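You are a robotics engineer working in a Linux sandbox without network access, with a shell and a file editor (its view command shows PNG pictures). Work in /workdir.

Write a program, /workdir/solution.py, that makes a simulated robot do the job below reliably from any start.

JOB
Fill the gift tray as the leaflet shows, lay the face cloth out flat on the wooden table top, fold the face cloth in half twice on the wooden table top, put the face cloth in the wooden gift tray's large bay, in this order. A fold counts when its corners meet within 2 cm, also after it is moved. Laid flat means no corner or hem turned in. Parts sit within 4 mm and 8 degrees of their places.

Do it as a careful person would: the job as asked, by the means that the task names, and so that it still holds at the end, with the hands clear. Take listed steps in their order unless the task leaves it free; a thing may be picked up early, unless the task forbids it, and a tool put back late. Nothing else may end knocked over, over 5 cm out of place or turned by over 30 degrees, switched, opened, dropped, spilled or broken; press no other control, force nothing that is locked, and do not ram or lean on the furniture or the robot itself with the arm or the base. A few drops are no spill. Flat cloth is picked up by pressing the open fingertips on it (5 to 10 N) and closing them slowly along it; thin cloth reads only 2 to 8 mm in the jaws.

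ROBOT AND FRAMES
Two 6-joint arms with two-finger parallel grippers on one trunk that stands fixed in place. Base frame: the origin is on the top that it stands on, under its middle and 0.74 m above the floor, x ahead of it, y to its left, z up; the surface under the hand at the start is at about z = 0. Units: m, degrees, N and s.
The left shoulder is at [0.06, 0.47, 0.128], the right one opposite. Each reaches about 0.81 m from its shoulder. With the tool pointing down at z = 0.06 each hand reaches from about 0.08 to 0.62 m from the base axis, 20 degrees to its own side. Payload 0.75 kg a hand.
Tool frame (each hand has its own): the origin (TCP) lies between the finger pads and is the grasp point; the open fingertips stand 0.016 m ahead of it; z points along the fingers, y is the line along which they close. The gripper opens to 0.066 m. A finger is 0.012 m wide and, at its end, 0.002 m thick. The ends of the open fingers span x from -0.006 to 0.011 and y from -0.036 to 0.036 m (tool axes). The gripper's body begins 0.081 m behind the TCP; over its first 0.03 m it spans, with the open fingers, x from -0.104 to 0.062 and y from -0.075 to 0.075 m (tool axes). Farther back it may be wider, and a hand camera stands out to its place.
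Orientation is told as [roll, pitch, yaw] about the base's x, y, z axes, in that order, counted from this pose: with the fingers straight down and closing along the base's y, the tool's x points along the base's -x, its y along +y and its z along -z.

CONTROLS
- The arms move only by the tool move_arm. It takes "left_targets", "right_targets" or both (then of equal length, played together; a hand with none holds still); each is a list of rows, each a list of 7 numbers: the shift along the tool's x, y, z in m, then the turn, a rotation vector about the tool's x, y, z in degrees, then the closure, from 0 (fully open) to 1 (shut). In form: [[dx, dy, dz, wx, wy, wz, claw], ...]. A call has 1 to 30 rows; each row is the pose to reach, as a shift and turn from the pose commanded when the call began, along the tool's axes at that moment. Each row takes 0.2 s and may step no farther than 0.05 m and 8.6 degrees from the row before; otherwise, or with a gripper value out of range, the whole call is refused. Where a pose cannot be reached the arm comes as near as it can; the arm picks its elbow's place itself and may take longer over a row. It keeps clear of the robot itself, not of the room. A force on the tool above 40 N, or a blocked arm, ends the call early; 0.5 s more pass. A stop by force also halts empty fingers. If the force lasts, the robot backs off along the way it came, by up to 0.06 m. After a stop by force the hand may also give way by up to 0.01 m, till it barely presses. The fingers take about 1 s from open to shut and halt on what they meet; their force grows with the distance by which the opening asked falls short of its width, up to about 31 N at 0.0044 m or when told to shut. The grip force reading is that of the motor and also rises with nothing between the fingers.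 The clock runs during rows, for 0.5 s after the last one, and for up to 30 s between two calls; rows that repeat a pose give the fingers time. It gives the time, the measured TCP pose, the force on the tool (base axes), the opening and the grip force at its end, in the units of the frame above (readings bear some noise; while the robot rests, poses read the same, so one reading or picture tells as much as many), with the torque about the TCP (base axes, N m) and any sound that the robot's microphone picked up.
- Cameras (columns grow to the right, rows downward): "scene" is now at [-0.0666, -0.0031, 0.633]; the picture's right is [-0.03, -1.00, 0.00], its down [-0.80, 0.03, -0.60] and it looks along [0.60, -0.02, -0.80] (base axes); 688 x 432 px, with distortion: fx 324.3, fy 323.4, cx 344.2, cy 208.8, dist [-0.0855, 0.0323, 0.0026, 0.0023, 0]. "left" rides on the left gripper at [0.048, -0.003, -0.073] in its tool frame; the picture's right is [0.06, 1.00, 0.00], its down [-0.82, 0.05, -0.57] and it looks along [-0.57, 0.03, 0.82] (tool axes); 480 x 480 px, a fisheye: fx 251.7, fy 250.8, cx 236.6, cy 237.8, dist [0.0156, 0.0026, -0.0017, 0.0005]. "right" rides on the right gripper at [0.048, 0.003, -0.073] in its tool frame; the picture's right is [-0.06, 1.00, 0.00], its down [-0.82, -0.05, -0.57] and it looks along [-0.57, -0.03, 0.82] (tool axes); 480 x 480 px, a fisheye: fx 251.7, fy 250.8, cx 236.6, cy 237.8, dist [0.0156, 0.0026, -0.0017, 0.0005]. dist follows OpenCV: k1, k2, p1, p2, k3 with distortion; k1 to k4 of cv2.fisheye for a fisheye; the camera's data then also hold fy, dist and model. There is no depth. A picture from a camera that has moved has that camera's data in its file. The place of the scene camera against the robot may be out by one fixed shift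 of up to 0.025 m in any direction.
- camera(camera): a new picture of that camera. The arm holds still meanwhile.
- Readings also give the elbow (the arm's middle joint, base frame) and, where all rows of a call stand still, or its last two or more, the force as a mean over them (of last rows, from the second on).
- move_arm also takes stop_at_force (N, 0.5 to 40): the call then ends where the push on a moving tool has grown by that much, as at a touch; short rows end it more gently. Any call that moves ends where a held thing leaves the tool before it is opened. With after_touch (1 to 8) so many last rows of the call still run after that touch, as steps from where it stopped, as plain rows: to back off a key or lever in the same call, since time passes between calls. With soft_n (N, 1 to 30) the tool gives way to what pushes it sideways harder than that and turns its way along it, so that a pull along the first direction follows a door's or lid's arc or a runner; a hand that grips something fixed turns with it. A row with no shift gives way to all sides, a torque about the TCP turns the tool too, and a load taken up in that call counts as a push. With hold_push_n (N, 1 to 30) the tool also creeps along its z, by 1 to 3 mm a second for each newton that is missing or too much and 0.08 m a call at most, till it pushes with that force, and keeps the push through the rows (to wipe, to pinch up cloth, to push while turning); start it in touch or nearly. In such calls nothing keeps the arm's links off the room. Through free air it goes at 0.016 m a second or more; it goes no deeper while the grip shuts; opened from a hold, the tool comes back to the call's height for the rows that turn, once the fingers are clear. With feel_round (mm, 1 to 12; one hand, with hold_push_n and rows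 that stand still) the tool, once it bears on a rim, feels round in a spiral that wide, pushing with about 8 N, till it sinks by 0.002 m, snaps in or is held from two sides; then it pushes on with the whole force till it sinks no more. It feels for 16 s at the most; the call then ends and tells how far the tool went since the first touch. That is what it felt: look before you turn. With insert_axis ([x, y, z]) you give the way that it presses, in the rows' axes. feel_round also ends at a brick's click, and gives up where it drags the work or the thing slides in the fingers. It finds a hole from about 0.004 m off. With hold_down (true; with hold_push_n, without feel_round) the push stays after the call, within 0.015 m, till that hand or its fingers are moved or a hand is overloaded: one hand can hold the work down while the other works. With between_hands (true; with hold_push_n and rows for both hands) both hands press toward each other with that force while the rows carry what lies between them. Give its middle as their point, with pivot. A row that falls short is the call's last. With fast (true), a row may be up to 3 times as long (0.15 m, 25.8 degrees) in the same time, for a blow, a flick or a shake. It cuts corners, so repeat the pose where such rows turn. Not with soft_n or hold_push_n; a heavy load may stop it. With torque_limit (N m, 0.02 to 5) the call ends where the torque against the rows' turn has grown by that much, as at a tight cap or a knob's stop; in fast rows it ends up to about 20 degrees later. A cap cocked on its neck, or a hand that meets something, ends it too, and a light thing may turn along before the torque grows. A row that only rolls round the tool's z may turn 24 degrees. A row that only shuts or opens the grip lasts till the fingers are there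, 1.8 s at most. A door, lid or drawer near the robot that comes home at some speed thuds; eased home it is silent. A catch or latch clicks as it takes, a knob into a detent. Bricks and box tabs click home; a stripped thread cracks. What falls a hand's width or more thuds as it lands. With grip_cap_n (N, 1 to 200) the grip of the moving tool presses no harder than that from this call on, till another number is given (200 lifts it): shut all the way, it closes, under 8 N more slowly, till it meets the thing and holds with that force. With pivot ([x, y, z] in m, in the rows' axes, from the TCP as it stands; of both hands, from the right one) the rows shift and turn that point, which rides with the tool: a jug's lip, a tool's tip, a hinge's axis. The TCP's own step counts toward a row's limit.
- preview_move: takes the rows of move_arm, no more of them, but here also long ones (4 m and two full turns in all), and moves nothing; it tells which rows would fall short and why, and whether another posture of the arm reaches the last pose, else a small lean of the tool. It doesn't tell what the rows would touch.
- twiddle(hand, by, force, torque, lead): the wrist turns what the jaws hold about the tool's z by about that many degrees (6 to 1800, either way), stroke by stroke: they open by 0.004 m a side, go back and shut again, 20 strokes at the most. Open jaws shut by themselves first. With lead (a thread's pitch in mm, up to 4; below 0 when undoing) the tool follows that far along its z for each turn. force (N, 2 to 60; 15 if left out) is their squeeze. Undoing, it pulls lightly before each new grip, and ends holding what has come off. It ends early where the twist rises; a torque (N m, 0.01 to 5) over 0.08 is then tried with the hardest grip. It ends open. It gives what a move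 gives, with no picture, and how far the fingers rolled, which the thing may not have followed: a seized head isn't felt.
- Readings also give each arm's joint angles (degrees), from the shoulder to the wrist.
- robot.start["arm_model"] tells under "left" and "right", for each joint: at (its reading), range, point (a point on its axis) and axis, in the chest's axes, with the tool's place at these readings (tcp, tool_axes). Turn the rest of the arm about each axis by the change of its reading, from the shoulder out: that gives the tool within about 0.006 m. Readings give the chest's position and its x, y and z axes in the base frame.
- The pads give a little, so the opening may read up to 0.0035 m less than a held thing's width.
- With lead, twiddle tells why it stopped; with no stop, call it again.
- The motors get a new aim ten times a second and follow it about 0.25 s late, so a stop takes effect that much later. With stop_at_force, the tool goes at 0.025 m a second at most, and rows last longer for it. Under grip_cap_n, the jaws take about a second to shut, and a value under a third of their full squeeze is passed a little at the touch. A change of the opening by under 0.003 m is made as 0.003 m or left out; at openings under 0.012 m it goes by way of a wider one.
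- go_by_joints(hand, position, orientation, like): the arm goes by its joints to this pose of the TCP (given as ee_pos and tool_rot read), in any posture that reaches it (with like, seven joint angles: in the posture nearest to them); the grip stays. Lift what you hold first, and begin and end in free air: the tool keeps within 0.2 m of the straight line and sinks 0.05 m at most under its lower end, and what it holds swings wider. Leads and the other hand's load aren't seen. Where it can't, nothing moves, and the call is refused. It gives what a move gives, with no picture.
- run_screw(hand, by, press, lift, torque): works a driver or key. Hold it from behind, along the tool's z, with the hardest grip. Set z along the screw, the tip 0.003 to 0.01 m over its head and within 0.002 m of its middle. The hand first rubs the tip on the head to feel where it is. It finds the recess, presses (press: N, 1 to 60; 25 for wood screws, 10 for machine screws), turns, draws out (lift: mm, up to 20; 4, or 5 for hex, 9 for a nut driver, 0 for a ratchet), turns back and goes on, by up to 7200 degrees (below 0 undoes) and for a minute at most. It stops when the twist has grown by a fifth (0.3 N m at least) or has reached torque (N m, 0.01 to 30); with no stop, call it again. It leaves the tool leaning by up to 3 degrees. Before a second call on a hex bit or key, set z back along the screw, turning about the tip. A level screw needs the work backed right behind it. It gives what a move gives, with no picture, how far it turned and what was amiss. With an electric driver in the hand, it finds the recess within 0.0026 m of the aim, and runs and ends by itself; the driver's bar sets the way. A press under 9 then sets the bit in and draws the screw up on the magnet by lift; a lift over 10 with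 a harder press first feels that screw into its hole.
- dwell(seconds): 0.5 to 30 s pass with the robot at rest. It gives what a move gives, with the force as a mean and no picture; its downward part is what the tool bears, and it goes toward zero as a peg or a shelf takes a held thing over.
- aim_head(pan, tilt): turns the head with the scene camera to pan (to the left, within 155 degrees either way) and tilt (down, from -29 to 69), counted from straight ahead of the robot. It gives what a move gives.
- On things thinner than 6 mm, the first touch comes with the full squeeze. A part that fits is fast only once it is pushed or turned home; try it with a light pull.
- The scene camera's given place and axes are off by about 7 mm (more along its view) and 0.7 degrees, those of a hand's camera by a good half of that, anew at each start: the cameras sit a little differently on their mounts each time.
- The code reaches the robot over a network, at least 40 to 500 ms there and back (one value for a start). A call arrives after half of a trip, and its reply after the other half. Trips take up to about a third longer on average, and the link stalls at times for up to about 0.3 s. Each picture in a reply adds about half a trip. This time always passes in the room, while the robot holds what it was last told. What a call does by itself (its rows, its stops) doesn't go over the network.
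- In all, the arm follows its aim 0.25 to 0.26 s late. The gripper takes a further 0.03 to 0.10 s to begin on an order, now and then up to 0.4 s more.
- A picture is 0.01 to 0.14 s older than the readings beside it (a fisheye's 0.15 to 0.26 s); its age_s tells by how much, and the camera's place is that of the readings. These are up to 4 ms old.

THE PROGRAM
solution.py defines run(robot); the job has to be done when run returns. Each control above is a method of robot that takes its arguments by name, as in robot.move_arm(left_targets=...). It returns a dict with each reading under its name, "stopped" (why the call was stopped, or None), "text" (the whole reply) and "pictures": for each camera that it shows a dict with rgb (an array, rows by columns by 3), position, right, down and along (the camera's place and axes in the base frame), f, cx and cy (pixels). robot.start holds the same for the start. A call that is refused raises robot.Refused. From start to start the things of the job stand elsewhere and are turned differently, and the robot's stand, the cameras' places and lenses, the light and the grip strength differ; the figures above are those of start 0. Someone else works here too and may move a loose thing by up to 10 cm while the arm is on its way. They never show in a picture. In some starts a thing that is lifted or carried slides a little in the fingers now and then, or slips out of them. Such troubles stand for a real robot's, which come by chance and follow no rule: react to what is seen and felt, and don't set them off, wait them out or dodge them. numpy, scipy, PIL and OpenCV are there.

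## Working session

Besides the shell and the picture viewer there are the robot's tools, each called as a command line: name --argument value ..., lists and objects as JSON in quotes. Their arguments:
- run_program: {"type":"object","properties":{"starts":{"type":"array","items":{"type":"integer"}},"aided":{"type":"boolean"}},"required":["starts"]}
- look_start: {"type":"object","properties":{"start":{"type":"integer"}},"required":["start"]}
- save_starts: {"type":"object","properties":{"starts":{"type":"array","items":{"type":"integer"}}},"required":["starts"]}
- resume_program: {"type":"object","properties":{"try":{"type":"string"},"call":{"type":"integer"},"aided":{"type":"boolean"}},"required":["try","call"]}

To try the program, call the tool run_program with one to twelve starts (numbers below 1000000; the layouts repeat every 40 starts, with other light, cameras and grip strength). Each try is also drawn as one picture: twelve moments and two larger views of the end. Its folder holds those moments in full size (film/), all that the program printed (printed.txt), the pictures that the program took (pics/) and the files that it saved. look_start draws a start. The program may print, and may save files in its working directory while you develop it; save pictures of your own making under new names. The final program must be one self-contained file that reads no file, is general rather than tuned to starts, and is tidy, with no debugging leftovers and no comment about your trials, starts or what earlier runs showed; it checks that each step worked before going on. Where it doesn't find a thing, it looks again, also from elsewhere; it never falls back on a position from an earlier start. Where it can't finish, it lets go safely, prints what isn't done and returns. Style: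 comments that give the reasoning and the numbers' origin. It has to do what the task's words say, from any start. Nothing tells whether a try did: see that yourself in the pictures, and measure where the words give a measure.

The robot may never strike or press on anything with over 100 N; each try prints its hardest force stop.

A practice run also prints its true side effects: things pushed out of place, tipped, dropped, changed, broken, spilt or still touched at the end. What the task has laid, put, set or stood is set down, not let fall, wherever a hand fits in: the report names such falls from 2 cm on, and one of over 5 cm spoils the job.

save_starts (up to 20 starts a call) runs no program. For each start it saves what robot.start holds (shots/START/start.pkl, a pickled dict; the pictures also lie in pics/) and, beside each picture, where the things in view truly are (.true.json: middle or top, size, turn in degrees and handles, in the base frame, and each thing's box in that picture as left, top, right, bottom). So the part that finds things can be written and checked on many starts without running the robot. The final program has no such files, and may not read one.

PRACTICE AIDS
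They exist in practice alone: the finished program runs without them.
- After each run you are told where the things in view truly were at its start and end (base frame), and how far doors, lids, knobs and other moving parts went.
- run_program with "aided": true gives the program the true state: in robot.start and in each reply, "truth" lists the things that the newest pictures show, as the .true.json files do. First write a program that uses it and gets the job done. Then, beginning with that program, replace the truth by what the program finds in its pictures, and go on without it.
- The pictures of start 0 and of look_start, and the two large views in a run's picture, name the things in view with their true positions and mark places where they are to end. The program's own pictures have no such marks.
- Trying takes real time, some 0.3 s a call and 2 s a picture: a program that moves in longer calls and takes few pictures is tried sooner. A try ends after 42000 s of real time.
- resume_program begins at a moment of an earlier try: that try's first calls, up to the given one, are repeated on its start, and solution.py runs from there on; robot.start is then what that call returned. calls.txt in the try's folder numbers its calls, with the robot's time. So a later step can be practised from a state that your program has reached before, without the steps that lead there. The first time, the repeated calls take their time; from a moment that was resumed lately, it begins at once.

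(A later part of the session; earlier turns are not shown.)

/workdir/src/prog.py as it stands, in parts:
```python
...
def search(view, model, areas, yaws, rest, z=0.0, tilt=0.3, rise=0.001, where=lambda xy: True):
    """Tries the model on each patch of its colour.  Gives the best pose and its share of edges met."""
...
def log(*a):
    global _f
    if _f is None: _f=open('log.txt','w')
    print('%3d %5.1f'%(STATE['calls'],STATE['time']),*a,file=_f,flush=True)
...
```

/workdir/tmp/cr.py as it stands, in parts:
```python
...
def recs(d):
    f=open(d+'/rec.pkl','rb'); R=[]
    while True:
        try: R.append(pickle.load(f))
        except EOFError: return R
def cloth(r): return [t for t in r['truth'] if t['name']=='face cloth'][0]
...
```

```bash
cd /workdir; for r in 106_start120 106_start153 106_start128; do echo == $r; sed -n '/REL step0/,/REL step2/p' runs/$r/log.txt | cut -c1-150 | grep -v "see \|CHECKP\|rectangle\|agree"; done | head -150
```

```text
== 106_start120
211 284.9 REL step0 [[1, -292, 0], [296, -294, 0], [299, 7, 0]] [150.0 87.0 3.0] max 422 top 0.008 1.0
212 289.4    l 15 aim [435.7 75.9 86.0] err [-1.9 0.5 -8.0](0.2 0.5 0.1) w 0.0400 
212 289.4    r 15 aim [433.1 -180.3 86.0] err [2.1 0.0 0.5](-0.1 -0.2 -0.0) w 0.0402 
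214 290.6 corner left [446.1 91.7] from guess [-3.8 -3.0] 92 0.6
215 290.6 corner right [445.2 -206.4] from guess [-1.7 -7.0] 84 0.9
216 292.4    l 2 aim [432.0 72.8 36.0] err [2.1 0.7 -4.9](0.2 -0.2 0.1) w 0.0400 
216 292.4    r 2 aim [431.2 -187.4 36.0] err [1.0 0.2 -4.1](-0.1 0.1 -0.2) w 0.0402 
217 293.3    l 1 aim [432.0 72.8 36.0] err [0.1 0.8 -5.3](0.3 0.4 -0.2) w 0.0400 
217 293.3    r 1 aim [431.2 -187.4 36.0] err [-0.0 -0.8 -4.5](-0.2 0.3 0.3) w 0.0402 
218 294.2    l 1 aim [432.0 72.8 36.0] err [-0.9 1.5 -6.6](0.7 0.4 -0.2) w 0.0400 
218 294.2    r 1 aim [431.2 -187.4 36.0] err [-1.4 -0.8 -4.9](-0.3 0.7 0.0) w 0.0402 
219 295.2    l 1 aim [432.0 72.8 36.0] err [0.2 -1.0 -2.6](0.2 0.2 0.2) w 0.0400 
219 295.2    r 1 aim [431.2 -187.4 36.0] err [-0.6 -1.5 -3.5](-0.5 0.4 0.0) w 0.0402 
220 296.2    l 1 aim [432.0 72.8 36.0] err [0.5 -1.5 4.0](-0.6 -0.5 -0.3) w 0.0400 
220 296.2    r 1 aim [431.2 -187.4 36.0] err [1.8 0.9 1.4](0.4 -0.5 -0.5) w 0.0402 
221 297.5    l 3 aim [432.0 72.8 20.0] err [2.5 -0.6 13.2](-0.9 -1.1 0.1) w 0.0400 
221 297.5    r 3 aim [431.2 -187.4 20.0] err [2.5 3.9 8.9](1.0 -1.1 -0.3) w 0.0402 
222 299.1 landed left [4.0 -1.8 4.1] [4.4, -4.3, 10.5]
222 299.1 landed right [4.4 5.5 5.5] [0.6, 1.8, 11.2]
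223 303.0 pinched left w 0.0048 [434.5 69.5 3.5] 11.2
223 303.0 pinched right w 0.0052 [431.9 -182.3 5.3] 10.9
224 304.0    l rejoin aim [434.1 67.0 31.6] err [0.7 0.1 3.8](-0.2 -0.3 0.1) w 0.0048 
225 304.9    r rejoin aim [431.7 -179.7 33.3] err [0.6 0.4 1.9](0.2 -0.4 0.0) w 0.0040 
226 307.6    l 10 aim [262.6 76.1 96.1] err [-0.7 -2.7 6.3](-0.6 -0.5 -0.1) w 0.0048 
226 307.6    r 10 aim [263.5 -177.8 96.1] err [2.3 2.9 3.8](1.0 -0.8 -0.1) w 0.0040 
228 308.8 corner left [166.7 91.9] from guess [4.7 -0.8] 89 0.9
229 308.8 corner right [163.6 -207.5] from guess [2.5 -2.1] 80 1.1
230 311.2    l 5 aim [193.7 79.1 28.1] err [0.4 -3.4 10.5](-1.6 -0.5 -0.1) w 0.0048 
230 311.2    r 5 aim [194.1 -179.3 28.1] err [1.4 2.4 4.7](1.6 -0.8 0.1) w 0.0040 
231 312.1    l 1 aim [193.7 79.1 28.1] err [-0.4 -1.3 0.7](-0.3 -0.1 -0.1) w 0.0048 
231 312.1    r 1 aim [194.1 -179.3 28.1] err [-0.9 1.0 0.3](0.4 0.1 -0.2) w 0.0040 
232 313.0    l 1 aim [193.7 79.1 28.1] err [-0.8 0.2 -0.6](0.0 -0.0 -0.1) w 0.0048 
233 313.9    r 1 aim [194.1 -179.3 28.1] err [-0.5 1.1 -0.2](-0.2 0.2 -0.1) w 0.0040 
233 313.9 fold1 w 0.0048 end err [-0.8 0.2 -0.6]
233 313.9 fold1 w 0.0040 end err [-0.6 1.0 -0.2]
234 315.9    l 6 aim [173.1 79.1 28.1] err [1.3 4.9 -4.4](0.9 -0.1 0.0) w 0.0456 
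234 315.9    r 6 aim [173.1 -179.2 28.1] err [1.0 -2.2 -1.1](-0.9 -0.0 0.1) w 0.0458 
235 317.9    l 6 aim [173.1 79.1 88.1] err [-1.1 3.4 -4.5](1.2 0.4 -0.5) w 0.0456 
235 317.9    r 6 aim [173.1 -179.2 88.1] err [-2.2 -3.5 -0.6](-1.0 0.5 0.5) w 0.0456 
236 321.7    l 16 aim [310.0 600.0 240.0] err [-4.5 0.3 1.7](0.2 0.1 0.4) w 0.0456 
236 321.7    r 16 aim [330.0 -520.0 260.0] err [-2.2 0.4 -2.7](-0.1 0.9 -0.5) w 0.0456 
237 322.7    l rejoin aim [310.0 600.0 240.0] err [-1.3 1.5 -0.7](0.1 0.2 0.2) w 0.0456 
238 323.6    r rejoin aim [330.0 -520.0 260.0] err [0.7 -0.9 1.9](-0.1 -0.1 -0.1) w 0.0456 
239 323.6 REL step1 [[-17, -299, 0], [-16, -295, 13], [-5, 0, 14]] [171.0 94.0 3.0] max 299 top 0.024 0.51
240 326.9    r 11 aim [231.6 -181.8 86.0] err [-0.1 1.9 3.9](0.3 -0.0 -0.0) w 0.0488 
242 328.0   end [0.1 4.9]
243 329.5    r 2 aim [231.8 -176.9 42.0] err [1.4 -1.5 -0.2](-0.2 -0.2 -0.0) w 0.0488 
244 330.4    r 1 aim [231.8 -176.9 42.0] err [-0.2 -0.4 -1.2](-0.2 0.0 0.1) w 0.0488 
245 332.2    r 3 aim [231.8 -176.9 26.0] err [-0.8 0.4 -1.3](0.3 0.1 -0.2) w 0.0476 
246 333.9 landed right [-0.5 1.0 6.7] [-0.4, 0.0, 11.1]
247 337.1 NOTE regrip None [12.8]
248 338.3 pinched right w 0.0124 [227.7 -173.1 6.6] 13.8
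249 339.7    r rejoin aim [230.7 -173.5 34.6] err [0.0 -1.2 -3.5](-0.5 0.3 0.2) w 0.0090 
250 341.8    r 7 aim [224.2 -63.9 106.0] err [0.6 -2.9 -6.6](-0.8 0.1 0.3) w 0.0088 
252 343.0   end [-1.9 1.3]
253 345.2    r 6 aim [236.5 28.6 36.0] err [-0.7 1.7 -2.2](-0.2 0.1 -0.1) w 0.0090 
254 346.1    r 1 aim [236.5 28.6 36.0] err [-0.8 1.9 -2.3](-0.1 0.1 -0.1) w 0.0090 
255 347.0    r 1 aim [236.5 28.6 36.0] err [-0.5 1.3 -2.9](-0.2 -0.1 -0.1) w 0.0090 
256 347.9    r 1 aim [236.5 28.6 36.0] err [-1.7 -0.4 -2.0](0.1 0.0 0.0) w 0.0088 
256 347.9 fold2 held [-2.2 -50.6] end err [-1.7 -0.4 -2.0]
257 349.8    r 6 aim [237.5 57.2 36.0] err [1.5 -5.8 -2.9](-0.7 0.4 0.0) w 0.0658 
258 352.1    r 8 aim [238.0 81.1 96.0] err [1.8 -4.2 -11.4](-1.1 0.3 -0.1) w 0.0656 
259 356.2    r 17 aim [330.0 -520.0 260.0] err [-3.8 0.2 2.3](-0.4 -0.4 0.2) w 0.0656 
260 357.1    r rejoin aim [330.0 -520.0 260.0] err [0.5 -1.0 1.1](-0.2 -0.1 0.1) w 0.0656 
261 357.1 REL step2 [[-5, -5, 22], [-2, 14, 9], [-7, 0, 9]] [172.0 72.0 3.0] max 19 top 0.044 0.27
== 106_start153
179 274.3 REL step0 [[1, -292, 0], [296, -297, 0], [296, 3, 0]] [148.0 84.0 3.0] max 419 top 0.01 1.0
180 279.5    l 15 aim [435.4 71.3 86.0] err [-1.0 -5.2 -3.7](-0.3 0.4 -0.0) w 0.0401 
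180 279.5    r 15 aim [434.8 -183.4 86.0] err [2.6 2.4 -2.4](0.0 -0.2 0.0) w 0.0405 
182 280.8 corner left [444.3 88.3] from guess [-5.1 -2.0] 94 0.6
183 280.8 corner right [443.1 -210.3] from guess [-5.7 -7.9] 85 0.8
184 283.4    l 2 aim [430.2 69.3 36.0] err [-2.6 0.7 -10.5](0.4 0.7 -0.3) w 0.0401 
184 283.4    r 2 aim [429.1 -191.2 36.0] err [0.4 1.5 -4.9](-0.1 0.3 -0.1) w 0.0405 
185 284.5    l 1 aim [430.2 69.3 36.0] err [-3.0 2.5 -10.0](1.1 0.9 0.0) w 0.0401 
185 284.5    r 1 aim [429.1 -191.2 36.0] err [-1.4 -1.9 -8.2](-0.6 0.8 -0.1) w 0.0405 
186 285.6    l 1 aim [430.2 69.3 36.0] err [-1.4 0.9 -9.0](0.4 0.8 0.1) w 0.0401 
186 285.6    r 1 aim [429.1 -191.2 36.0] err [-2.7 -2.8 -5.1](-0.7 1.0 -0.2) w 0.0405 
187 286.6    l 1 aim [430.2 69.3 36.0] err [1.4 -0.2 3.2](-0.4 -0.2 0.1) w 0.0401 
187 286.6    r 1 aim [429.1 -191.2 36.0] err [-0.3 0.1 0.5](0.1 -0.2 0.1) w 0.0405 
188 287.7    l 1 aim [430.2 69.3 36.0] err [0.4 -0.6 2.8](-0.1 -0.3 0.1) w 0.0401 
189 289.2    l 3 aim [430.2 69.3 20.0] err [0.9 -1.1 7.1](-0.5 -0.7 0.2) w 0.0401 
189 289.2    r 3 aim [429.1 -191.2 20.0] err [0.0 0.3 7.3](0.5 -0.8 -0.3) w 0.0405 
190 291.1 landed left [2.2 -2.8 4.2] [0.2, -0.8, 11.8]
190 291.1 landed right [1.5 1.5 3.9] [-3.3, -0.6, 14.1]
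191 295.5 pinched left w 0.0051 [428.7 66.5 4.2] 10.6
191 295.5 pinched right w 0.0051 [429.2 -191.2 3.8] 11.1
192 296.6    l rejoin aim [428.5 63.8 32.3] err [0.1 1.4 -3.0](0.3 0.2 -0.0) w 0.0048 
193 297.8    r rejoin aim [428.9 -188.4 31.8] err [-0.8 -2.0 1.1](-0.2 -0.3 -0.1) w 0.0048 
194 300.6    l 10 aim [259.9 73.9 96.1] err [-0.4 -2.4 3.0](-0.5 -0.4 -0.3) w 0.0048 
194 300.6    r 10 aim [261.3 -181.8 96.0] err [-0.2 -0.0 4.3](0.6 -0.7 -0.0) w 0.0048 
196 302.0 corner left [162.2 88.0] from guess [1.8 -3.0] 89 1.3
197 302.0 corner right [162.9 -212.1] from guess [3.9 -4.6] 78 0.6
198 305.1    l 5 aim [189.5 75.4 28.1] err [-1.3 -0.8 5.3](-1.0 -0.5 -0.1) w 0.0048 
198 305.1    r 5 aim [193.1 -183.3 28.0] err [-1.1 -1.7 6.0](1.2 -0.6 -0.2) w 0.0048 
199 306.2    l 1 aim [189.5 75.4 28.1] err [-2.8 0.3 -2.3](-0.2 0.1 -0.3) w 0.0048 
199 306.2    r 1 aim [193.1 -183.3 28.0] err [-2.2 -2.0 -2.6](-0.2 0.4 -0.1) w 0.0048 
200 307.3    l 1 aim [189.5 75.4 28.1] err [-0.2 1.2 -1.2](0.6 0.1 -0.2) w 0.0048 
200 307.3    r 1 aim [193.1 -183.3 28.0] err [0.8 0.1 -0.2](-0.2 0.0 -0.1) w 0.0048 
201 308.3    l 1 aim [189.5 75.4 28.1] err [-0.2 1.1 -1.2](0.5 0.3 0.2) w 0.0048 
201 308.3 fold1 w 0.0048 end err [-0.3 1.2 -1.1]
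201 308.3 fold1 w 0.0048 end err [0.9 0.1 -0.2]
202 310.4    l 6 aim [168.9 75.6 28.1] err [4.2 -1.2 -1.4](0.1 -0.4 0.5) w 0.0459 
202 310.4    r 6 aim [172.5 -183.1 28.0] err [2.2 2.3 -1.0](-0.0 0.2 -0.2) w 0.0459 
203 312.5    l 6 aim [168.9 75.6 88.1] err [0.3 1.5 -1.4](0.5 0.2 0.4) w 0.0459 
203 312.5    r 6 aim [172.5 -183.1 88.0] err [-0.7 -0.7 -2.1](-0.6 0.2 -0.0) w 0.0456 
204 316.5    l 16 aim [310.0 600.0 240.0] err [-1.8 3.8 -0.6](0.3 0.1 0.0) w 0.0459 
204 316.5    r 16 aim [330.0 -520.0 260.0] err [-1.5 -1.7 -0.8](0.2 0.1 -0.1) w 0.0456 
205 317.6    l rejoin aim [310.0 600.0 240.0] err [0.8 -0.5 0.2](0.1 0.3 0.5) w 0.0459 
206 318.7    r rejoin aim [330.0 -520.0 260.0] err [1.8 1.2 0.9](0.1 0.2 -0.1) w 0.0456 
207 318.7 REL step1 [[1, -297, 0], [0, -289, 18], [-2, 8, 14]] [165.0 86.0 3.0] max 305 top 0.024 0.51
208 322.4    r 11 aim [240.9 -179.3 86.0] err [0.1 3.4 3.1](0.2 -0.3 -0.1) w 0.0486 
210 323.8   end [-1.5 4.7]
211 325.8    r 2 aim [239.4 -174.5 42.0] err [-1.4 1.0 -1.8](0.1 0.3 -0.2) w 0.0486 
212 326.8    r 1 aim [239.4 -174.5 42.0] err [-1.1 -1.0 -2.3](-0.4 0.2 0.2) w 0.0486 
213 327.9    r 1 aim [239.4 -174.5 42.0] err [-0.4 0.0 -1.8](-0.2 0.3 -0.3) w 0.0486 
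214 329.9    r 3 aim [239.4 -174.5 26.0] err [0.9 1.3 1.1](0.4 -0.6 0.3) w 0.0466 
215 331.8 landed right [1.6 2.0 7.2] [-0.7, -2.4, 11.5]
216 335.2 NOTE regrip None [11.9]
217 336.5 pinched right w 0.0116 [237.6 -171.0 7.3] 14.6
218 338.1    r rejoin aim [240.4 -171.1 35.3] err [0.4 -0.4 -0.5](-0.1 -0.1 -0.0) w 0.0105 
219 340.4    r 7 aim [227.6 -61.5 106.0] err [-2.2 -0.9 -0.6](0.3 0.1 -0.1) w 0.0105 
221 341.8   end [-0.1 -3.4]
222 344.5    r 6 aim [236.7 26.6 36.0] err [-0.9 3.0 2.7](0.2 -0.2 -0.0) w 0.0109 
223 345.6    r 1 aim [236.7 26.6 36.0] err [-1.3 2.1 1.1](0.1 -0.1 -0.0) w 0.0109 
224 346.6    r 1 aim [236.7 26.6 36.0] err [-2.0 1.6 -0.5](0.2 -0.0 0.2) w 0.0109 
225 347.7    r 1 aim [236.7 26.6 36.0] err [-1.6 -0.4 -0.1](0.2 -0.0 0.3) w 0.0105 
225 347.7 fold2 held [2.7 -51.2] end err [-1.6 -0.3 -0.1]
226 349.8    r 6 aim [236.1 54.3 36.0] err [2.8 -6.9 -3.9](-1.0 0.2 -0.4) w 0.0660 
227 352.2    r 8 aim [235.6 79.3 96.0] err [1.5 -4.7 -9.1](-1.5 0.6 -0.0) w 0.0656 
228 356.5    r 17 aim [330.0 -520.0 260.0] err [-0.4 -2.0 1.1](-0.2 0.1 -0.2) w 0.0656 
229 357.6    r rejoin aim [330.0 -520.0 260.0] err [1.4 -0.5 1.1](-0.1 -0.2 -0.2) w 0.0656 
230 357.6 REL step2 [[1, 13, 20], [-5, 25, 7], [-4, 9, 4]] [166.0 61.0 3.0] max 25 top 0.045 0.28
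== 106_start128
167 234.0 REL step0 [[3, -290, 0], [298, -294, 0], [298, 6, 0]] [147.0 89.0 3.0] max 419 top 0.009 1.0
168 238.6    l 15 aim [437.3 71.6 86.0] err [0.0 0.3 -3.7](0.2 0.5 -0.3) w 0.0404 
168 238.6    r 15 aim [435.3 -184.7 86.0] err [-0.8 3.4 -2.0](-0.1 0.2 0.2) w 0.0400 
170 239.8 corner left [445.5 87.0] from guess [-5.9 -3.5] 95 1.0
171 239.8 corner right [443.4 -210.3] from guess [-5.8 -6.6] 85 0.8
172 241.9    l 2 aim [431.4 68.1 36.0] err [1.6 0.9 -5.7](0.3 0.0 -0.2) w 0.0404 
172 241.9    r 2 aim [429.5 -191.2 36.0] err [-1.0 0.3 -2.7](-0.3 0.4 -0.1) w 0.0400 
173 242.8    l 1 aim [431.4 68.1 36.0] err [-0.4 1.4 -6.0](0.4 0.6 0.1) w 0.0404 
173 242.8    r 1 aim [429.5 -191.2 36.0] err [-0.4 -0.1 -3.4](-0.0 0.5 -0.1) w 0.0400 
174 243.8    l 1 aim [431.4 68.1 36.0] err [-0.7 1.1 -7.7](0.5 0.3 0.2) w 0.0404 
174 243.8    r 1 aim [429.5 -191.2 36.0] err [0.1 -1.3 -5.1](-0.3 0.2 -0.1) w 0.0400 
175 244.7    l 1 aim [431.4 68.1 36.0] err [-1.0 -0.1 -0.7](-0.1 0.0 -0.1) w 0.0404 
175 244.7    r 1 aim [429.5 -191.2 36.0] err [-1.7 0.1 -0.5](0.0 0.2 0.2) w 0.0400 
176 246.0    l 3 aim [431.4 68.1 20.0] err [1.1 -1.2 7.9](-0.6 -0.8 -0.2) w 0.0404 
176 246.0    r 3 aim [429.5 -191.2 20.0] err [1.0 0.2 3.6](0.5 -0.7 -0.1) w 0.0400 
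177 247.8 landed left [2.4 -2.5 3.4] [3.4, -4.3, 11.8]
```

```bash
cd /workdir; cat > tmp/w5.py <<'E'
import sys,re,glob,numpy as np,ast
def rel(l):
    m=re.search(r'REL (\w+) (\[\[.*?\]\]) \[(.*?)\]',l); c3=np.array([float(x) for x in m[3].split()]); return np.vstack([np.array(ast.literal_eval(m[2]))+c3,c3])
rows=[]
for run in sys.argv[1:]:
  for d in sorted(glob.glob('/workdir/runs/%s*/log.txt'%run)):
    L=open(d).read().split('\n')
    i1=[i for i,l in enumerate(L) if 'REL step1' in l]; i2=[i for i,l in enumerate(L) if 'REL step2' in l]
    if not i1 or not i2: continue
    S=L[i1[-1]:i2[0]]; 
    if any('TROUBLE' in l for l in S) or not S: continue
    C=rel(L[i1[-1]]); y=(C[3]-C[0])[:2]; y/=np.linalg.norm(y); M=np.array([[y[1],-y[0]],y]); st=M@(C[1]-C[0])[:2]; sl=M@(C[2]-C[3])[:2]
    D=rel(L[i2[-1]]); e=[M@(D[k]-D[3])[:2] for k in range(3)]
    w0=[float(l.split(' w ')[1].split()[0])*1000 for l in S if ' pinched ' in l][0]
    k=[i for i,l in enumerate(S) if 'fold2 held' in l][0]; w2=float(S[k-1].split(' w ')[1].split()[0])*1000
    w1=[float(l.split(' w ')[1].split()[0])*1000 for l in S if 'rejoin' in l and float(l.split(' w ')[1].split()[0])<.02][0]
    held=float(re.search(r'held \[\S+ (\S+)\]',S[k])[1]); comp=np.interp(w0,(9,11),(0,7)) if int(run)>80 else 0
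    landed=[l for l in S if 'landed' in l][0].split('[')[1].split(']')[0]
    rows.append((w0,w1,w2,held,comp,e[0][1]-comp,e[1][1]-comp-sl[1],e[1][1]-e[0][1],st[1],sl[1],D[0][2]-D[3][2],d.split('/')[-2],landed,len(i2)))
print('  w0   w1   w2  held comp raw0 raw1-c2 c1-c0 stR stL z0')
for r in sorted(rows): print(' '.join('%5.1f'%x for x in r[:11]),*r[11:])
E
python3 tmp/w5.py 080 081 087 091 106; ls runs | cut -c1-3 | sort -u | tr '\n' ' '; df -h /workdir | tail -1
```

```text
  w0   w1   w2  held comp raw0 raw1-c2 c1-c0 stR stL z0
  6.6   6.6   6.6 -59.2   0.0   4.9   1.9   9.9  11.9  12.9  18.0 081_start27 0.1 3.3 5.9 1
  6.7   6.7   6.7 -58.7   0.0  -2.7  -0.8  11.2  11.2   9.4  21.0 087_start52 0.7 2.3 6.1 1
  6.9   6.9   6.9 -58.7   0.0  -0.0   2.0   8.0  11.0   6.0  21.0 080_start15 2.2 2.1 7.0 1
  7.0   7.0   6.6 -55.4   0.0  -0.2   5.9  12.0   9.0   5.9  20.0 081_start31 -2.8 -1.3 5.6 1
  7.3   7.3   7.3 -59.2   0.0   7.9   3.0   4.0  14.0   9.0  21.0 091_start69 2.1 2.1 6.5 1
  7.4   7.4   7.4 -58.4   0.0  -1.0   4.0  12.0  12.0   7.0  20.0 091_start62 1.1 1.5 6.9 1
  7.5   7.1   7.1 -58.8   0.0   3.0   3.0  11.1  12.0  11.0  21.0 106_start155 0.6 1.8 6.0 1
  7.5   7.5   7.3 -57.7   0.0  -2.8   2.2  11.1  12.1   6.1  19.0 087_start50 -0.8 1.0 6.2 2
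  7.6   7.4   7.4 -60.8   0.0   3.0   6.0  13.0  11.0  10.0  21.0 080_start16 0.3 3.6 5.9 1
  7.8   7.4   6.6 -60.3   0.0   1.0   4.1  12.0  12.0   9.0  21.0 081_start30 2.2 3.2 6.4 1
  7.8   7.8   7.8 -59.4   0.0   7.0   9.0  11.0  11.0   9.0  20.0 091_start79 2.6 2.7 5.4 1
  7.8   7.8   7.8 -58.8   0.0  -6.2  -0.0  10.0  10.1   3.8  20.0 087_start42 -0.4 1.8 6.3 1
  7.8   7.8   7.8 -57.5   0.0  12.0   5.0   8.0  21.0  15.0  19.0 080_start20 -0.1 0.3 6.6 1
  7.9   7.7   7.7 -59.4   0.0   6.0   7.0  11.0  10.0  10.0  21.0 091_start56 0.6 2.5 6.8 1
  8.0   6.1   6.1 -59.1   0.0  -4.7   6.6  19.5   5.0   8.3  24.0 087_start48 2.3 2.6 6.6 1
  8.0   7.5   7.7 -59.8   0.0  -2.0  -2.0   8.0  12.0   8.0  20.0 080_start18 0.6 2.6 6.8 1
  8.0   7.8   7.6 -59.9   0.0   2.8   5.9  12.1  12.1   9.1  20.0 091_start60 2.3 2.9 4.8 1
  8.0   8.0   8.0 -57.5   0.0  -3.2   4.9  12.0   8.0   3.9  19.0 081_start37 0.0 0.3 5.6 1
  8.1   7.8   7.8 -60.9   0.0  -1.0   2.0  10.0  10.0   7.0  21.0 106_start101 2.1 4.0 5.5 1
  8.1   7.8   7.8 -57.9   0.0  -1.2   5.0  13.0   8.1   6.8  20.0 087_start47 2.0 1.4 5.3 1
  8.1   8.1   8.1 -59.9   0.0  -2.0   4.0  12.0   9.0   6.0  20.0 106_start107 1.1 2.7 5.7 1
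  8.2   8.0   8.0 -58.4   0.0   1.0   5.0  13.0  10.0   9.0  19.0 106_start122 -0.3 1.8 6.5 1
  8.3   7.1   7.0 -58.9   0.0  -2.0   3.0  12.0  11.0   7.0  21.0 106_start135 0.7 2.1 5.7 1
  8.3   8.1   8.3 -59.4   0.0 -36.1  -4.8  39.3   8.9   8.1  53.0 081_start25 1.0 2.6 5.7 4
  8.4   8.0   8.0 -59.2   0.0   1.1   3.1  11.0  11.0   9.1  21.0 087_start41 -0.6 2.6 6.3 1
  8.4   8.2   8.4 -59.5   0.0  -1.0  -1.0   9.0  13.0   9.0  21.0 106_start127 1.6 2.9 6.7 1
  8.5   8.5   8.5 -58.4   0.0   1.0   3.0  10.9  13.0   9.0  21.0 091_start53 -0.7 1.6 4.9 1
  8.6   8.4   8.4 -55.8   0.0   3.0   6.0  12.0  10.0   9.0  20.0 080_start22 0.1 -0.4 5.8 1
  8.7   8.4   8.7 -59.2   0.0  -1.0   3.0  13.0  10.0   9.0  21.0 091_start73 0.3 2.7 6.1 1
  8.9   8.6   8.6 -56.7   0.0  -0.2   2.9  10.9  10.1   7.8  21.0 087_start51 -0.5 -0.0 7.5 1
  9.0   7.6   7.6 -57.7   0.0   3.0   8.0  13.0  10.0   8.0  21.0 106_start157 2.1 0.9 6.5 1
  9.0   8.6   8.6 -59.5   0.0   4.0   7.1  11.0  10.0   8.0  21.0 106_start131 2.4 3.4 6.1 1
  9.0   8.7   8.7 -59.4   0.0  -4.2   1.8  12.0  10.0   6.0  20.0 081_start34 -1.0 2.3 6.1 1
  9.0   9.0   9.0 -59.0   0.0  -0.0  -0.0  11.0  12.1  11.0  20.0 080_start10 0.5 1.8 5.9 1
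  9.2   8.0   8.0 -60.4   0.7  -2.7   5.1  13.7  11.9   5.9  21.0 091_start65 1.7 4.2 5.6 1
  9.4   9.1   9.2 -55.6   1.4  -0.6   1.5   9.0  12.0   6.9  21.0 081_start36 0.9 1.4 6.6 1
  9.4   9.4   8.6 -55.5   1.4  -0.3  -2.2   6.2  15.1   8.1  23.0 081_start38 -0.8 0.7 7.9 1
 10.3   9.9   9.7 -53.3   4.6  -6.2   1.7  12.0   7.9   4.1  20.0 106_start124 0.7 2.0 6.7 1
 10.7   9.0   8.7 -57.4   0.0 -15.6   9.3  27.7   7.9   2.8  18.0 080_start4 -0.5 0.3 5.7 1
 10.9   8.8   8.8 -49.0   6.7   2.4   9.4  12.0   7.0   5.0  21.0 087_start44 1.3 3.0 6.6 1
 10.9   9.1   9.5 -47.4   6.7 -18.7  -0.7  20.0   5.0   2.0  19.0 081_start29 0.7 1.1 5.5 1
 11.2   7.8   8.0 -51.7   7.0  -9.0  -6.0  14.0  11.0  11.0  21.0 091_start68 -0.6 2.2 6.3 1
 11.2   8.6   7.6 -51.7   7.0 -10.0  -3.0  14.0  12.0   7.0  21.0 091_start74 1.9 1.9 6.6 1
 11.3   8.2   8.2 -45.9   7.0 -11.0  -0.0  15.0  11.0   4.0  20.0 087_start49 0.5 -0.7 5.1 1
 11.6  10.5  10.5 -51.2   7.0   6.0  10.0  12.0   8.0   8.0  20.0 106_start153 1.6 2.0 7.2 1
 11.8   8.5   8.5 -48.0   7.0  -7.0  -2.0  12.0  12.0   7.0  19.0 087_start43 0.2 1.3 6.9 1
 12.1   7.7   8.1 -48.4   7.0   7.1   3.1   4.1   9.0   8.0  19.0 081_start33 -0.1 3.0 6.9 1
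 12.2   8.0   8.0 -50.9   7.0  -7.9  -2.9  14.9  11.0  10.0  21.0 091_start75 -0.8 1.3 6.1 1
 12.3   8.0   8.0 -48.1   7.0  -8.1  -1.1  15.0  13.0   8.1  21.0 087_start46 0.5 1.8 6.3 1
 12.4   7.9   7.9 -58.4   0.0 -13.0  -6.0  17.0   9.0  10.0  21.0 080_start1 0.3 1.4 5.7 1
 12.4   9.0   8.8 -50.6   7.0 -12.3   7.1  19.1   4.1  -0.3  22.0 106_start120 -0.5 1.0 6.7 1
 12.5   7.6   8.0 -59.2   0.0 -10.0  -5.0  14.0  13.0   9.0  22.0 080_start13 -1.0 2.4 4.9 1
 12.5   8.2   8.2 -56.9   0.0 -12.0  -4.0  14.0  11.0   6.0  21.0 080_start21 -0.2 1.2 7.1 1
 12.9   8.3   8.1 -57.3   0.0 -10.1  -1.1  14.0  12.1   5.0  20.0 080_start8 0.6 1.6 5.6 1
 13.0   8.2   8.2 -46.3   7.0  -5.0   5.2  18.8   8.6   8.5  21.0 087_start45 -1.0 1.1 5.5 1
 13.0   8.3   7.9 -57.3   0.0  -6.0   2.0  17.0  10.0   9.0  21.0 080_start19 -1.0 1.1 5.6 1
 13.2   8.0   8.0 -50.8   7.0 -11.0  -4.0  15.1  10.1   8.0  21.0 106_start128 0.1 0.6 5.6 1
000 004 005 006 007 008 009 010 011 012 013 014 015 016 017 018 019 020 021 022 023 024 025 026 027 028 029 030 031 032 033 034 035 036 037 038 039 040 041 042 043 044 045 046 047 048 049 050 051 052 053 054 055 056 057 058 059 060 061 062 063 064 065 066 067 068 069 070 071 072 073 074 075 076 077 078 079 080 081 082 083 084 085 086 087 088 089 090 091 092 093 094 095 096 097 098 099 100 101 102 103 104 105 106 /dev/vda        252G   18G   64G  22% /
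```

```bash
cd /workdir; cat tmp/cr.py | head -20; cat > tmp/w6.py <<'E'
import sys,re,glob,numpy as np,ast,pickle
sys.path.insert(0,'/workdir/tmp')
from cr import *
d='/workdir/runs/'+sys.argv[1]; R=recs(d); L=open(d+'/log.txt').read().split('\n')
a=int([l for l in L if 'REL step1' in l][-1].split()[0]); b=int([l for l in L if 'REL step2' in l][0].split()[0])
print(cloth(R[a][2]))
for n in range(a,b+1):
    t=cloth(R[n][2]); 
    if t is None: print(n,R[n][0],None); continue
    C=np.array(t['own_corners']); print(n,R[n][0],(C*1000).round().astype(int).tolist(),t['centre'],t['size'],t['top_z'],R[n][2].get('right_ee_pos'),R[n][2].get('right_grip_width'))
E
python3 tmp/w6.py 106_start153 | cut -c1-420; python3 tmp/w6.py 106_start128 | tail -n +6; python3 tmp/w6.py 106_start122 | tail -n +6
```

```text
import sys,glob,pickle,re,ast
sys.path.insert(0,'/workdir/src'); sys.dont_write_bytecode=True
import prog; from prog import *
prog.log=lambda *a:None
def recs(d):
    f=open(d+'/rec.pkl','rb'); R=[]
    while True:
        try: R.append(pickle.load(f))
        except EOFError: return R
def cloth(r): return [t for t in r['truth'] if t['name']=='face cloth'][0]
if __name__=='__main__':
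  out=[]
  for d in sorted(glob.glob('/workdir/runs/038_*')+glob.glob('/workdir/runs/064_*')):
    if not glob.glob(d+'/cp_step1.pkl'): continue
    n,(body,f,c)=pickle.load(open(d+'/cp_step1.pkl','rb')); r=recs(d)[n][2]; v=View(r['pictures']['scene']); v.T=body.scene_pose; v=balance(v)
    o=Outline(v,0,0.012); C=np.array(cloth(r)['own_corners'])[:,:2]; y=unit(C[3]-C[0]); x=-left_of(y)
    dep=[o.extent(C[0]+0.02*y+0.07*x,x,0.012)+0.07,o.extent((C[0]+C[3])/2+0.07*x,x,0.012)+0.07,o.extent(C[3]-0.02*y+0.07*x,x,0.012)+0.07]
    n0,(b0,f0,c0)=pickle.load(open(d+'/cp_step0.pkl','rb')); F=np.array(cloth(recs(d)[n0][2])['own_corners'])[:,:2]
    sides=[np.linalg.norm(F[i]-F[(i+1)%4]) for i in range(4)]; y0=unit(F[3]-F[0]); 
    row=[(C[1]-C[0])@x,(C[2]-C[3])@x,*dep,*sides,(F[1]-F[0])@y0,(F[2]-F[3])@y0]; out.append(row); print(d[-11:],(np.array(row)*1000).round().astype(int))
{'name': 'face cloth', 'centre': [0.232, -0.054, 0.007], 'corners': [[0.305, 0.096, 0.014], [0.163, 0.094, 0.017], [0.166, -0.211, 0.003], [0.303, -0.197, 0.018]], 'top_z': 0.024, 'own_corners': [[0.166, -0.211, 0.003], [0.165, -0.203, 0.021], [0.163, 0.094, 0.017], [0.165, 0.086, 0.003]], 'lies_open': 0.51}Traceback (most recent call last):
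  File "/workdir/tmp/w6.py", line 10, in <module>
    C=np.array(t['own_corners']); print(n,R[n][0],(C*1000).round().astype(int).tolist(),t['centre'],t['size'],t['top_z'],R[n][2].get('right_ee_pos'),R[n][2].get('right_grip_width'))
                                                                                                    ~^^^^^^^^
KeyError: 'size'
Traceback (most recent call last):
  File "/workdir/tmp/w6.py", line 10, in <module>
    C=np.array(t['own_corners']); print(n,R[n][0],(C*1000).round().astype(int).tolist(),t['centre'],t['size'],t['top_z'],R[n][2].get('right_ee_pos'),R[n][2].get('right_grip_width'))
                                                                                                    ~^^^^^^^^
KeyError: 'size'
Traceback (most recent call last):
  File "/workdir/tmp/w6.py", line 10, in <module>
    C=np.array(t['own_corners']); print(n,R[n][0],(C*1000).round().astype(int).tolist(),t['centre'],t['size'],t['top_z'],R[n][2].get('right_ee_pos'),R[n][2].get('right_grip_width'))
                                                                                                    ~^^^^^^^^
KeyError: 'size'
```

```bash
cd /workdir; sed -i "s/t\['centre'\],t\['size'\],/t['centre'],/" tmp/w6.py; python3 tmp/w6.py 106_start153 | tail -n +6| cut -c1-200; python3 tmp/w6.py 106_start128 | tail -n +6; python3 tmp/w6.py 106_start122 | tail -n +6
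```

```text
211 move_arm [[166, -211, 3], [165, -203, 21], [163, 94, 17], [165, 86, 3]] [0.232, -0.054, 0.007] 0.024 [0.2386, -0.1745, 0.0383] 0.0486
212 move_arm [[166, -211, 3], [165, -203, 21], [163, 94, 17], [165, 86, 3]] [0.232, -0.054, 0.007] 0.024 [0.239, -0.1765, 0.0379] 0.0486
213 move_arm [[166, -211, 3], [165, -203, 21], [163, 94, 17], [165, 86, 3]] [0.232, -0.054, 0.007] 0.024 [0.2396, -0.1755, 0.0384] 0.0486
214 move_arm [[166, -211, 3], [165, -203, 21], [163, 94, 17], [165, 86, 3]] [0.232, -0.054, 0.007] 0.024 [0.2407, -0.174, 0.0254] 0.0466
215 move_arm [[167, -211, 3], [166, -204, 21], [163, 94, 17], [165, 86, 3]] [0.232, -0.054, 0.007] 0.024 [0.2412, -0.1734, 0.0215] 0.0466
216 move_arm [[179, -214, 3], [172, -213, 16], [161, 80, 17], [162, 72, 3]] [0.232, -0.065, 0.008] 0.026 [0.2409, -0.1717, 0.0215] 0.0119
217 move_arm [[179, -215, 3], [172, -213, 16], [161, 80, 17], [163, 72, 3]] [0.232, -0.065, 0.008] 0.026 [0.2407, -0.1718, 0.0216] 0.0116
218 go_by_joints [[179, -214, 6], [173, -214, 23], [161, 78, 17], [163, 70, 3]] [0.232, -0.067, 0.01] 0.037 [0.2412, -0.1723, 0.0331] 0.0105
219 move_arm [[159, -99, 72], [154, -101, 91], [161, 78, 17], [163, 70, 3]] [0.227, -0.032, 0.032] 0.105 [0.2263, -0.063, 0.1041] 0.0105
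220 dwell [[159, -98, 73], [154, -100, 91], [161, 78, 17], [163, 70, 3]] [0.227, -0.031, 0.032] 0.105 [0.2267, -0.062, 0.1046] 0.0105
221 camera [[159, -98, 72], [154, -100, 91], [161, 78, 17], [163, 70, 3]] [0.227, -0.031, 0.032] 0.105 None None
222 move_arm [[168, -7, 27], [162, -1, 39], [159, 78, 14], [163, 70, 3]] [0.23, 0.004, 0.015] 0.05 [0.236, 0.03, 0.0383] 0.0109
223 move_arm [[168, -7, 27], [162, -1, 39], [159, 78, 14], [163, 70, 3]] [0.23, 0.004, 0.014] 0.05 [0.2356, 0.0291, 0.0367] 0.0109
224 move_arm [[168, -7, 27], [163, -1, 39], [160, 78, 14], [163, 70, 3]] [0.23, 0.004, 0.014] 0.05 [0.2349, 0.0286, 0.0351] 0.0109
225 move_arm [[168, -8, 27], [162, -2, 39], [160, 77, 14], [163, 68, 3]] [0.23, 0.003, 0.014] 0.05 [0.2353, 0.0266, 0.0354] 0.0105
226 move_arm [[172, -3, 39], [169, 10, 53], [163, 69, 14], [166, 61, 3]] [0.233, -0.003, 0.014] 0.059 [0.2392, 0.048, 0.0318] 0.066
227 move_arm [[167, 74, 23], [161, 86, 10], [162, 70, 7], [166, 61, 3]] [0.233, 0.002, 0.013] 0.045 [0.2373, 0.0754, 0.0868] 0.0656
228 move_arm [[167, 74, 23], [161, 86, 10], [162, 70, 7], [166, 61, 3]] [0.233, 0.002, 0.013] 0.045 [0.3267, -0.5251, 0.2582] 0.0656
229 go_by_joints [[167, 74, 23], [161, 86, 10], [162, 70, 7], [166, 61, 3]] [0.233, 0.002, 0.013] 0.045 [0.3286, -0.5236, 0.2582] 0.0656
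230 camera [[167, 74, 23], [161, 86, 10], [162, 70, 7], [166, 61, 3]] [0.233, 0.002, 0.013] 0.045 None None
198 move_arm [[165, -208, 3], [159, -198, 14], [157, 96, 17], [160, 88, 3]] [0.229, -0.05, 0.007] 0.024 [0.2284, -0.1694, 0.0438] 0.0488
199 move_arm [[165, -208, 3], [159, -198, 14], [157, 96, 17], [160, 88, 3]] [0.229, -0.05, 0.007] 0.024 [0.2283, -0.1723, 0.0266] 0.0488
200 move_arm [[166, -208, 3], [160, -197, 14], [157, 96, 17], [160, 88, 3]] [0.229, -0.05, 0.007] 0.024 [0.2289, -0.1705, 0.0233] 0.0484
201 move_arm [[177, -206, 16], [166, -205, 21], [157, 86, 17], [160, 79, 3]] [0.229, -0.059, 0.008] 0.029 [0.2284, -0.1678, 0.023] 0.014
202 move_arm [[177, -205, 16], [166, -204, 21], [157, 86, 17], [160, 79, 3]] [0.229, -0.059, 0.008] 0.03 [0.2285, -0.1678, 0.023] 0.0132
203 go_by_joints [[180, -209, 19], [170, -209, 23], [157, 81, 17], [160, 73, 3]] [0.229, -0.064, 0.009] 0.036 [0.2288, -0.1693, 0.0334] 0.008
204 move_arm [[158, -90, 83], [153, -92, 88], [157, 81, 17], [160, 73, 3]] [0.225, -0.031, 0.029] 0.108 [0.2136, -0.0605, 0.1038] 0.008
205 dwell [[158, -90, 83], [153, -91, 88], [157, 81, 17], [160, 73, 3]] [0.225, -0.031, 0.029] 0.108 [0.2137, -0.0602, 0.104] 0.008
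206 camera [[158, -90, 83], [153, -91, 88], [157, 81, 17], [160, 73, 3]] [0.225, -0.031, 0.029] 0.108 None None
207 move_arm [[164, 7, 26], [157, 11, 32], [157, 80, 15], [160, 73, 3]] [0.227, 0.003, 0.014] 0.053 [0.2241, 0.0312, 0.039] 0.008
208 move_arm [[164, 66, 28], [157, 82, 19], [157, 79, 9], [162, 71, 3]] [0.228, 0.005, 0.012] 0.043 [0.2254, 0.0568, 0.0347] 0.0658
209 move_arm [[163, 67, 24], [157, 82, 19], [157, 79, 9], [162, 71, 3]] [0.228, 0.004, 0.012] 0.044 [0.2242, 0.083, 0.0936] 0.0656
210 move_arm [[163, 67, 24], [157, 82, 19], [157, 79, 9], [162, 71, 3]] [0.228, 0.004, 0.012] 0.044 [0.3333, -0.5084, 0.2656] 0.0656
211 go_by_joints [[163, 67, 24], [157, 82, 19], [157, 79, 9], [162, 71, 3]] [0.228, 0.004, 0.012] 0.044 [0.337, -0.5116, 0.265] 0.0656
212 camera [[163, 67, 24], [157, 82, 19], [157, 79, 9], [162, 71, 3]] [0.228, 0.004, 0.012] 0.044 None None
252 move_arm [[161, -211, 3], [160, -201, 19], [161, 97, 18], [163, 88, 3]] [0.229, -0.053, 0.007] 0.023 [0.2364, -0.1793, 0.0409] 0.0486
253 move_arm [[161, -211, 3], [160, -201, 19], [161, 97, 18], [163, 88, 3]] [0.229, -0.053, 0.007] 0.024 [0.2359, -0.1781, 0.0234] 0.0475
254 move_arm [[162, -211, 3], [161, -201, 19], [161, 97, 18], [163, 88, 3]] [0.23, -0.053, 0.007] 0.024 [0.2362, -0.1772, 0.0208] 0.0471
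255 move_arm [[171, -212, 4], [168, -207, 19], [158, 81, 18], [160, 72, 3]] [0.229, -0.065, 0.008] 0.024 [0.2355, -0.1743, 0.0208] 0.0082
256 go_by_joints [[169, -212, 11], [166, -207, 25], [159, 79, 18], [161, 70, 3]] [0.229, -0.068, 0.009] 0.033 [0.2356, -0.1755, 0.0298] 0.008
257 move_arm [[152, -96, 78], [148, -90, 91], [159, 79, 18], [161, 70, 3]] [0.225, -0.034, 0.031] 0.104 [0.2236, -0.0681, 0.1007] 0.008
258 dwell [[152, -95, 77], [149, -89, 91], [159, 79, 18], [161, 70, 3]] [0.225, -0.033, 0.031] 0.104 [0.2241, -0.067, 0.1007] 0.008
259 camera [[152, -95, 78], [149, -89, 91], [159, 79, 18], [161, 70, 3]] [0.225, -0.033, 0.031] 0.104 None None
260 move_arm [[161, -7, 27], [160, 1, 40], [157, 79, 15], [161, 70, 3]] [0.228, -0.001, 0.014] 0.045 [0.2337, 0.0182, 0.0355] 0.008
261 move_arm [[162, -7, 27], [161, 1, 40], [157, 79, 15], [161, 70, 3]] [0.228, -0.001, 0.014] 0.045 [0.2333, 0.019, 0.035] 0.008
262 move_arm [[162, -7, 27], [160, 1, 40], [157, 79, 15], [161, 70, 3]] [0.228, -0.001, 0.014] 0.045 [0.2333, 0.0177, 0.034] 0.008
263 move_arm [[162, -7, 27], [161, 1, 40], [157, 79, 15], [161, 70, 3]] [0.228, -0.001, 0.014] 0.045 [0.2338, 0.0175, 0.0341] 0.008
264 move_arm [[167, -3, 42], [164, 19, 50], [160, 74, 15], [163, 64, 3]] [0.231, -0.005, 0.014] 0.058 [0.2362, 0.043, 0.0319] 0.0659
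265 move_arm [[162, 66, 22], [161, 79, 14], [159, 75, 9], [163, 65, 3]] [0.231, 0.0, 0.013] 0.043 [0.2358, 0.0691, 0.0889] 0.0659
266 move_arm [[162, 66, 22], [161, 79, 14], [159, 75, 9], [163, 65, 3]] [0.231, 0.0, 0.013] 0.043 [0.3263, -0.5234, 0.2621] 0.0659
267 go_by_joints [[162, 66, 22], [161, 79, 14], [159, 75, 9], [163, 65, 3]] [0.231, 0.0, 0.013] 0.043 [0.3265, -0.5244, 0.262] 0.0659
268 camera [[162, 66, 22], [161, 79, 14], [159, 75, 9], [163, 65, 3]] [0.231, 0.0, 0.013] 0.043 None None
```

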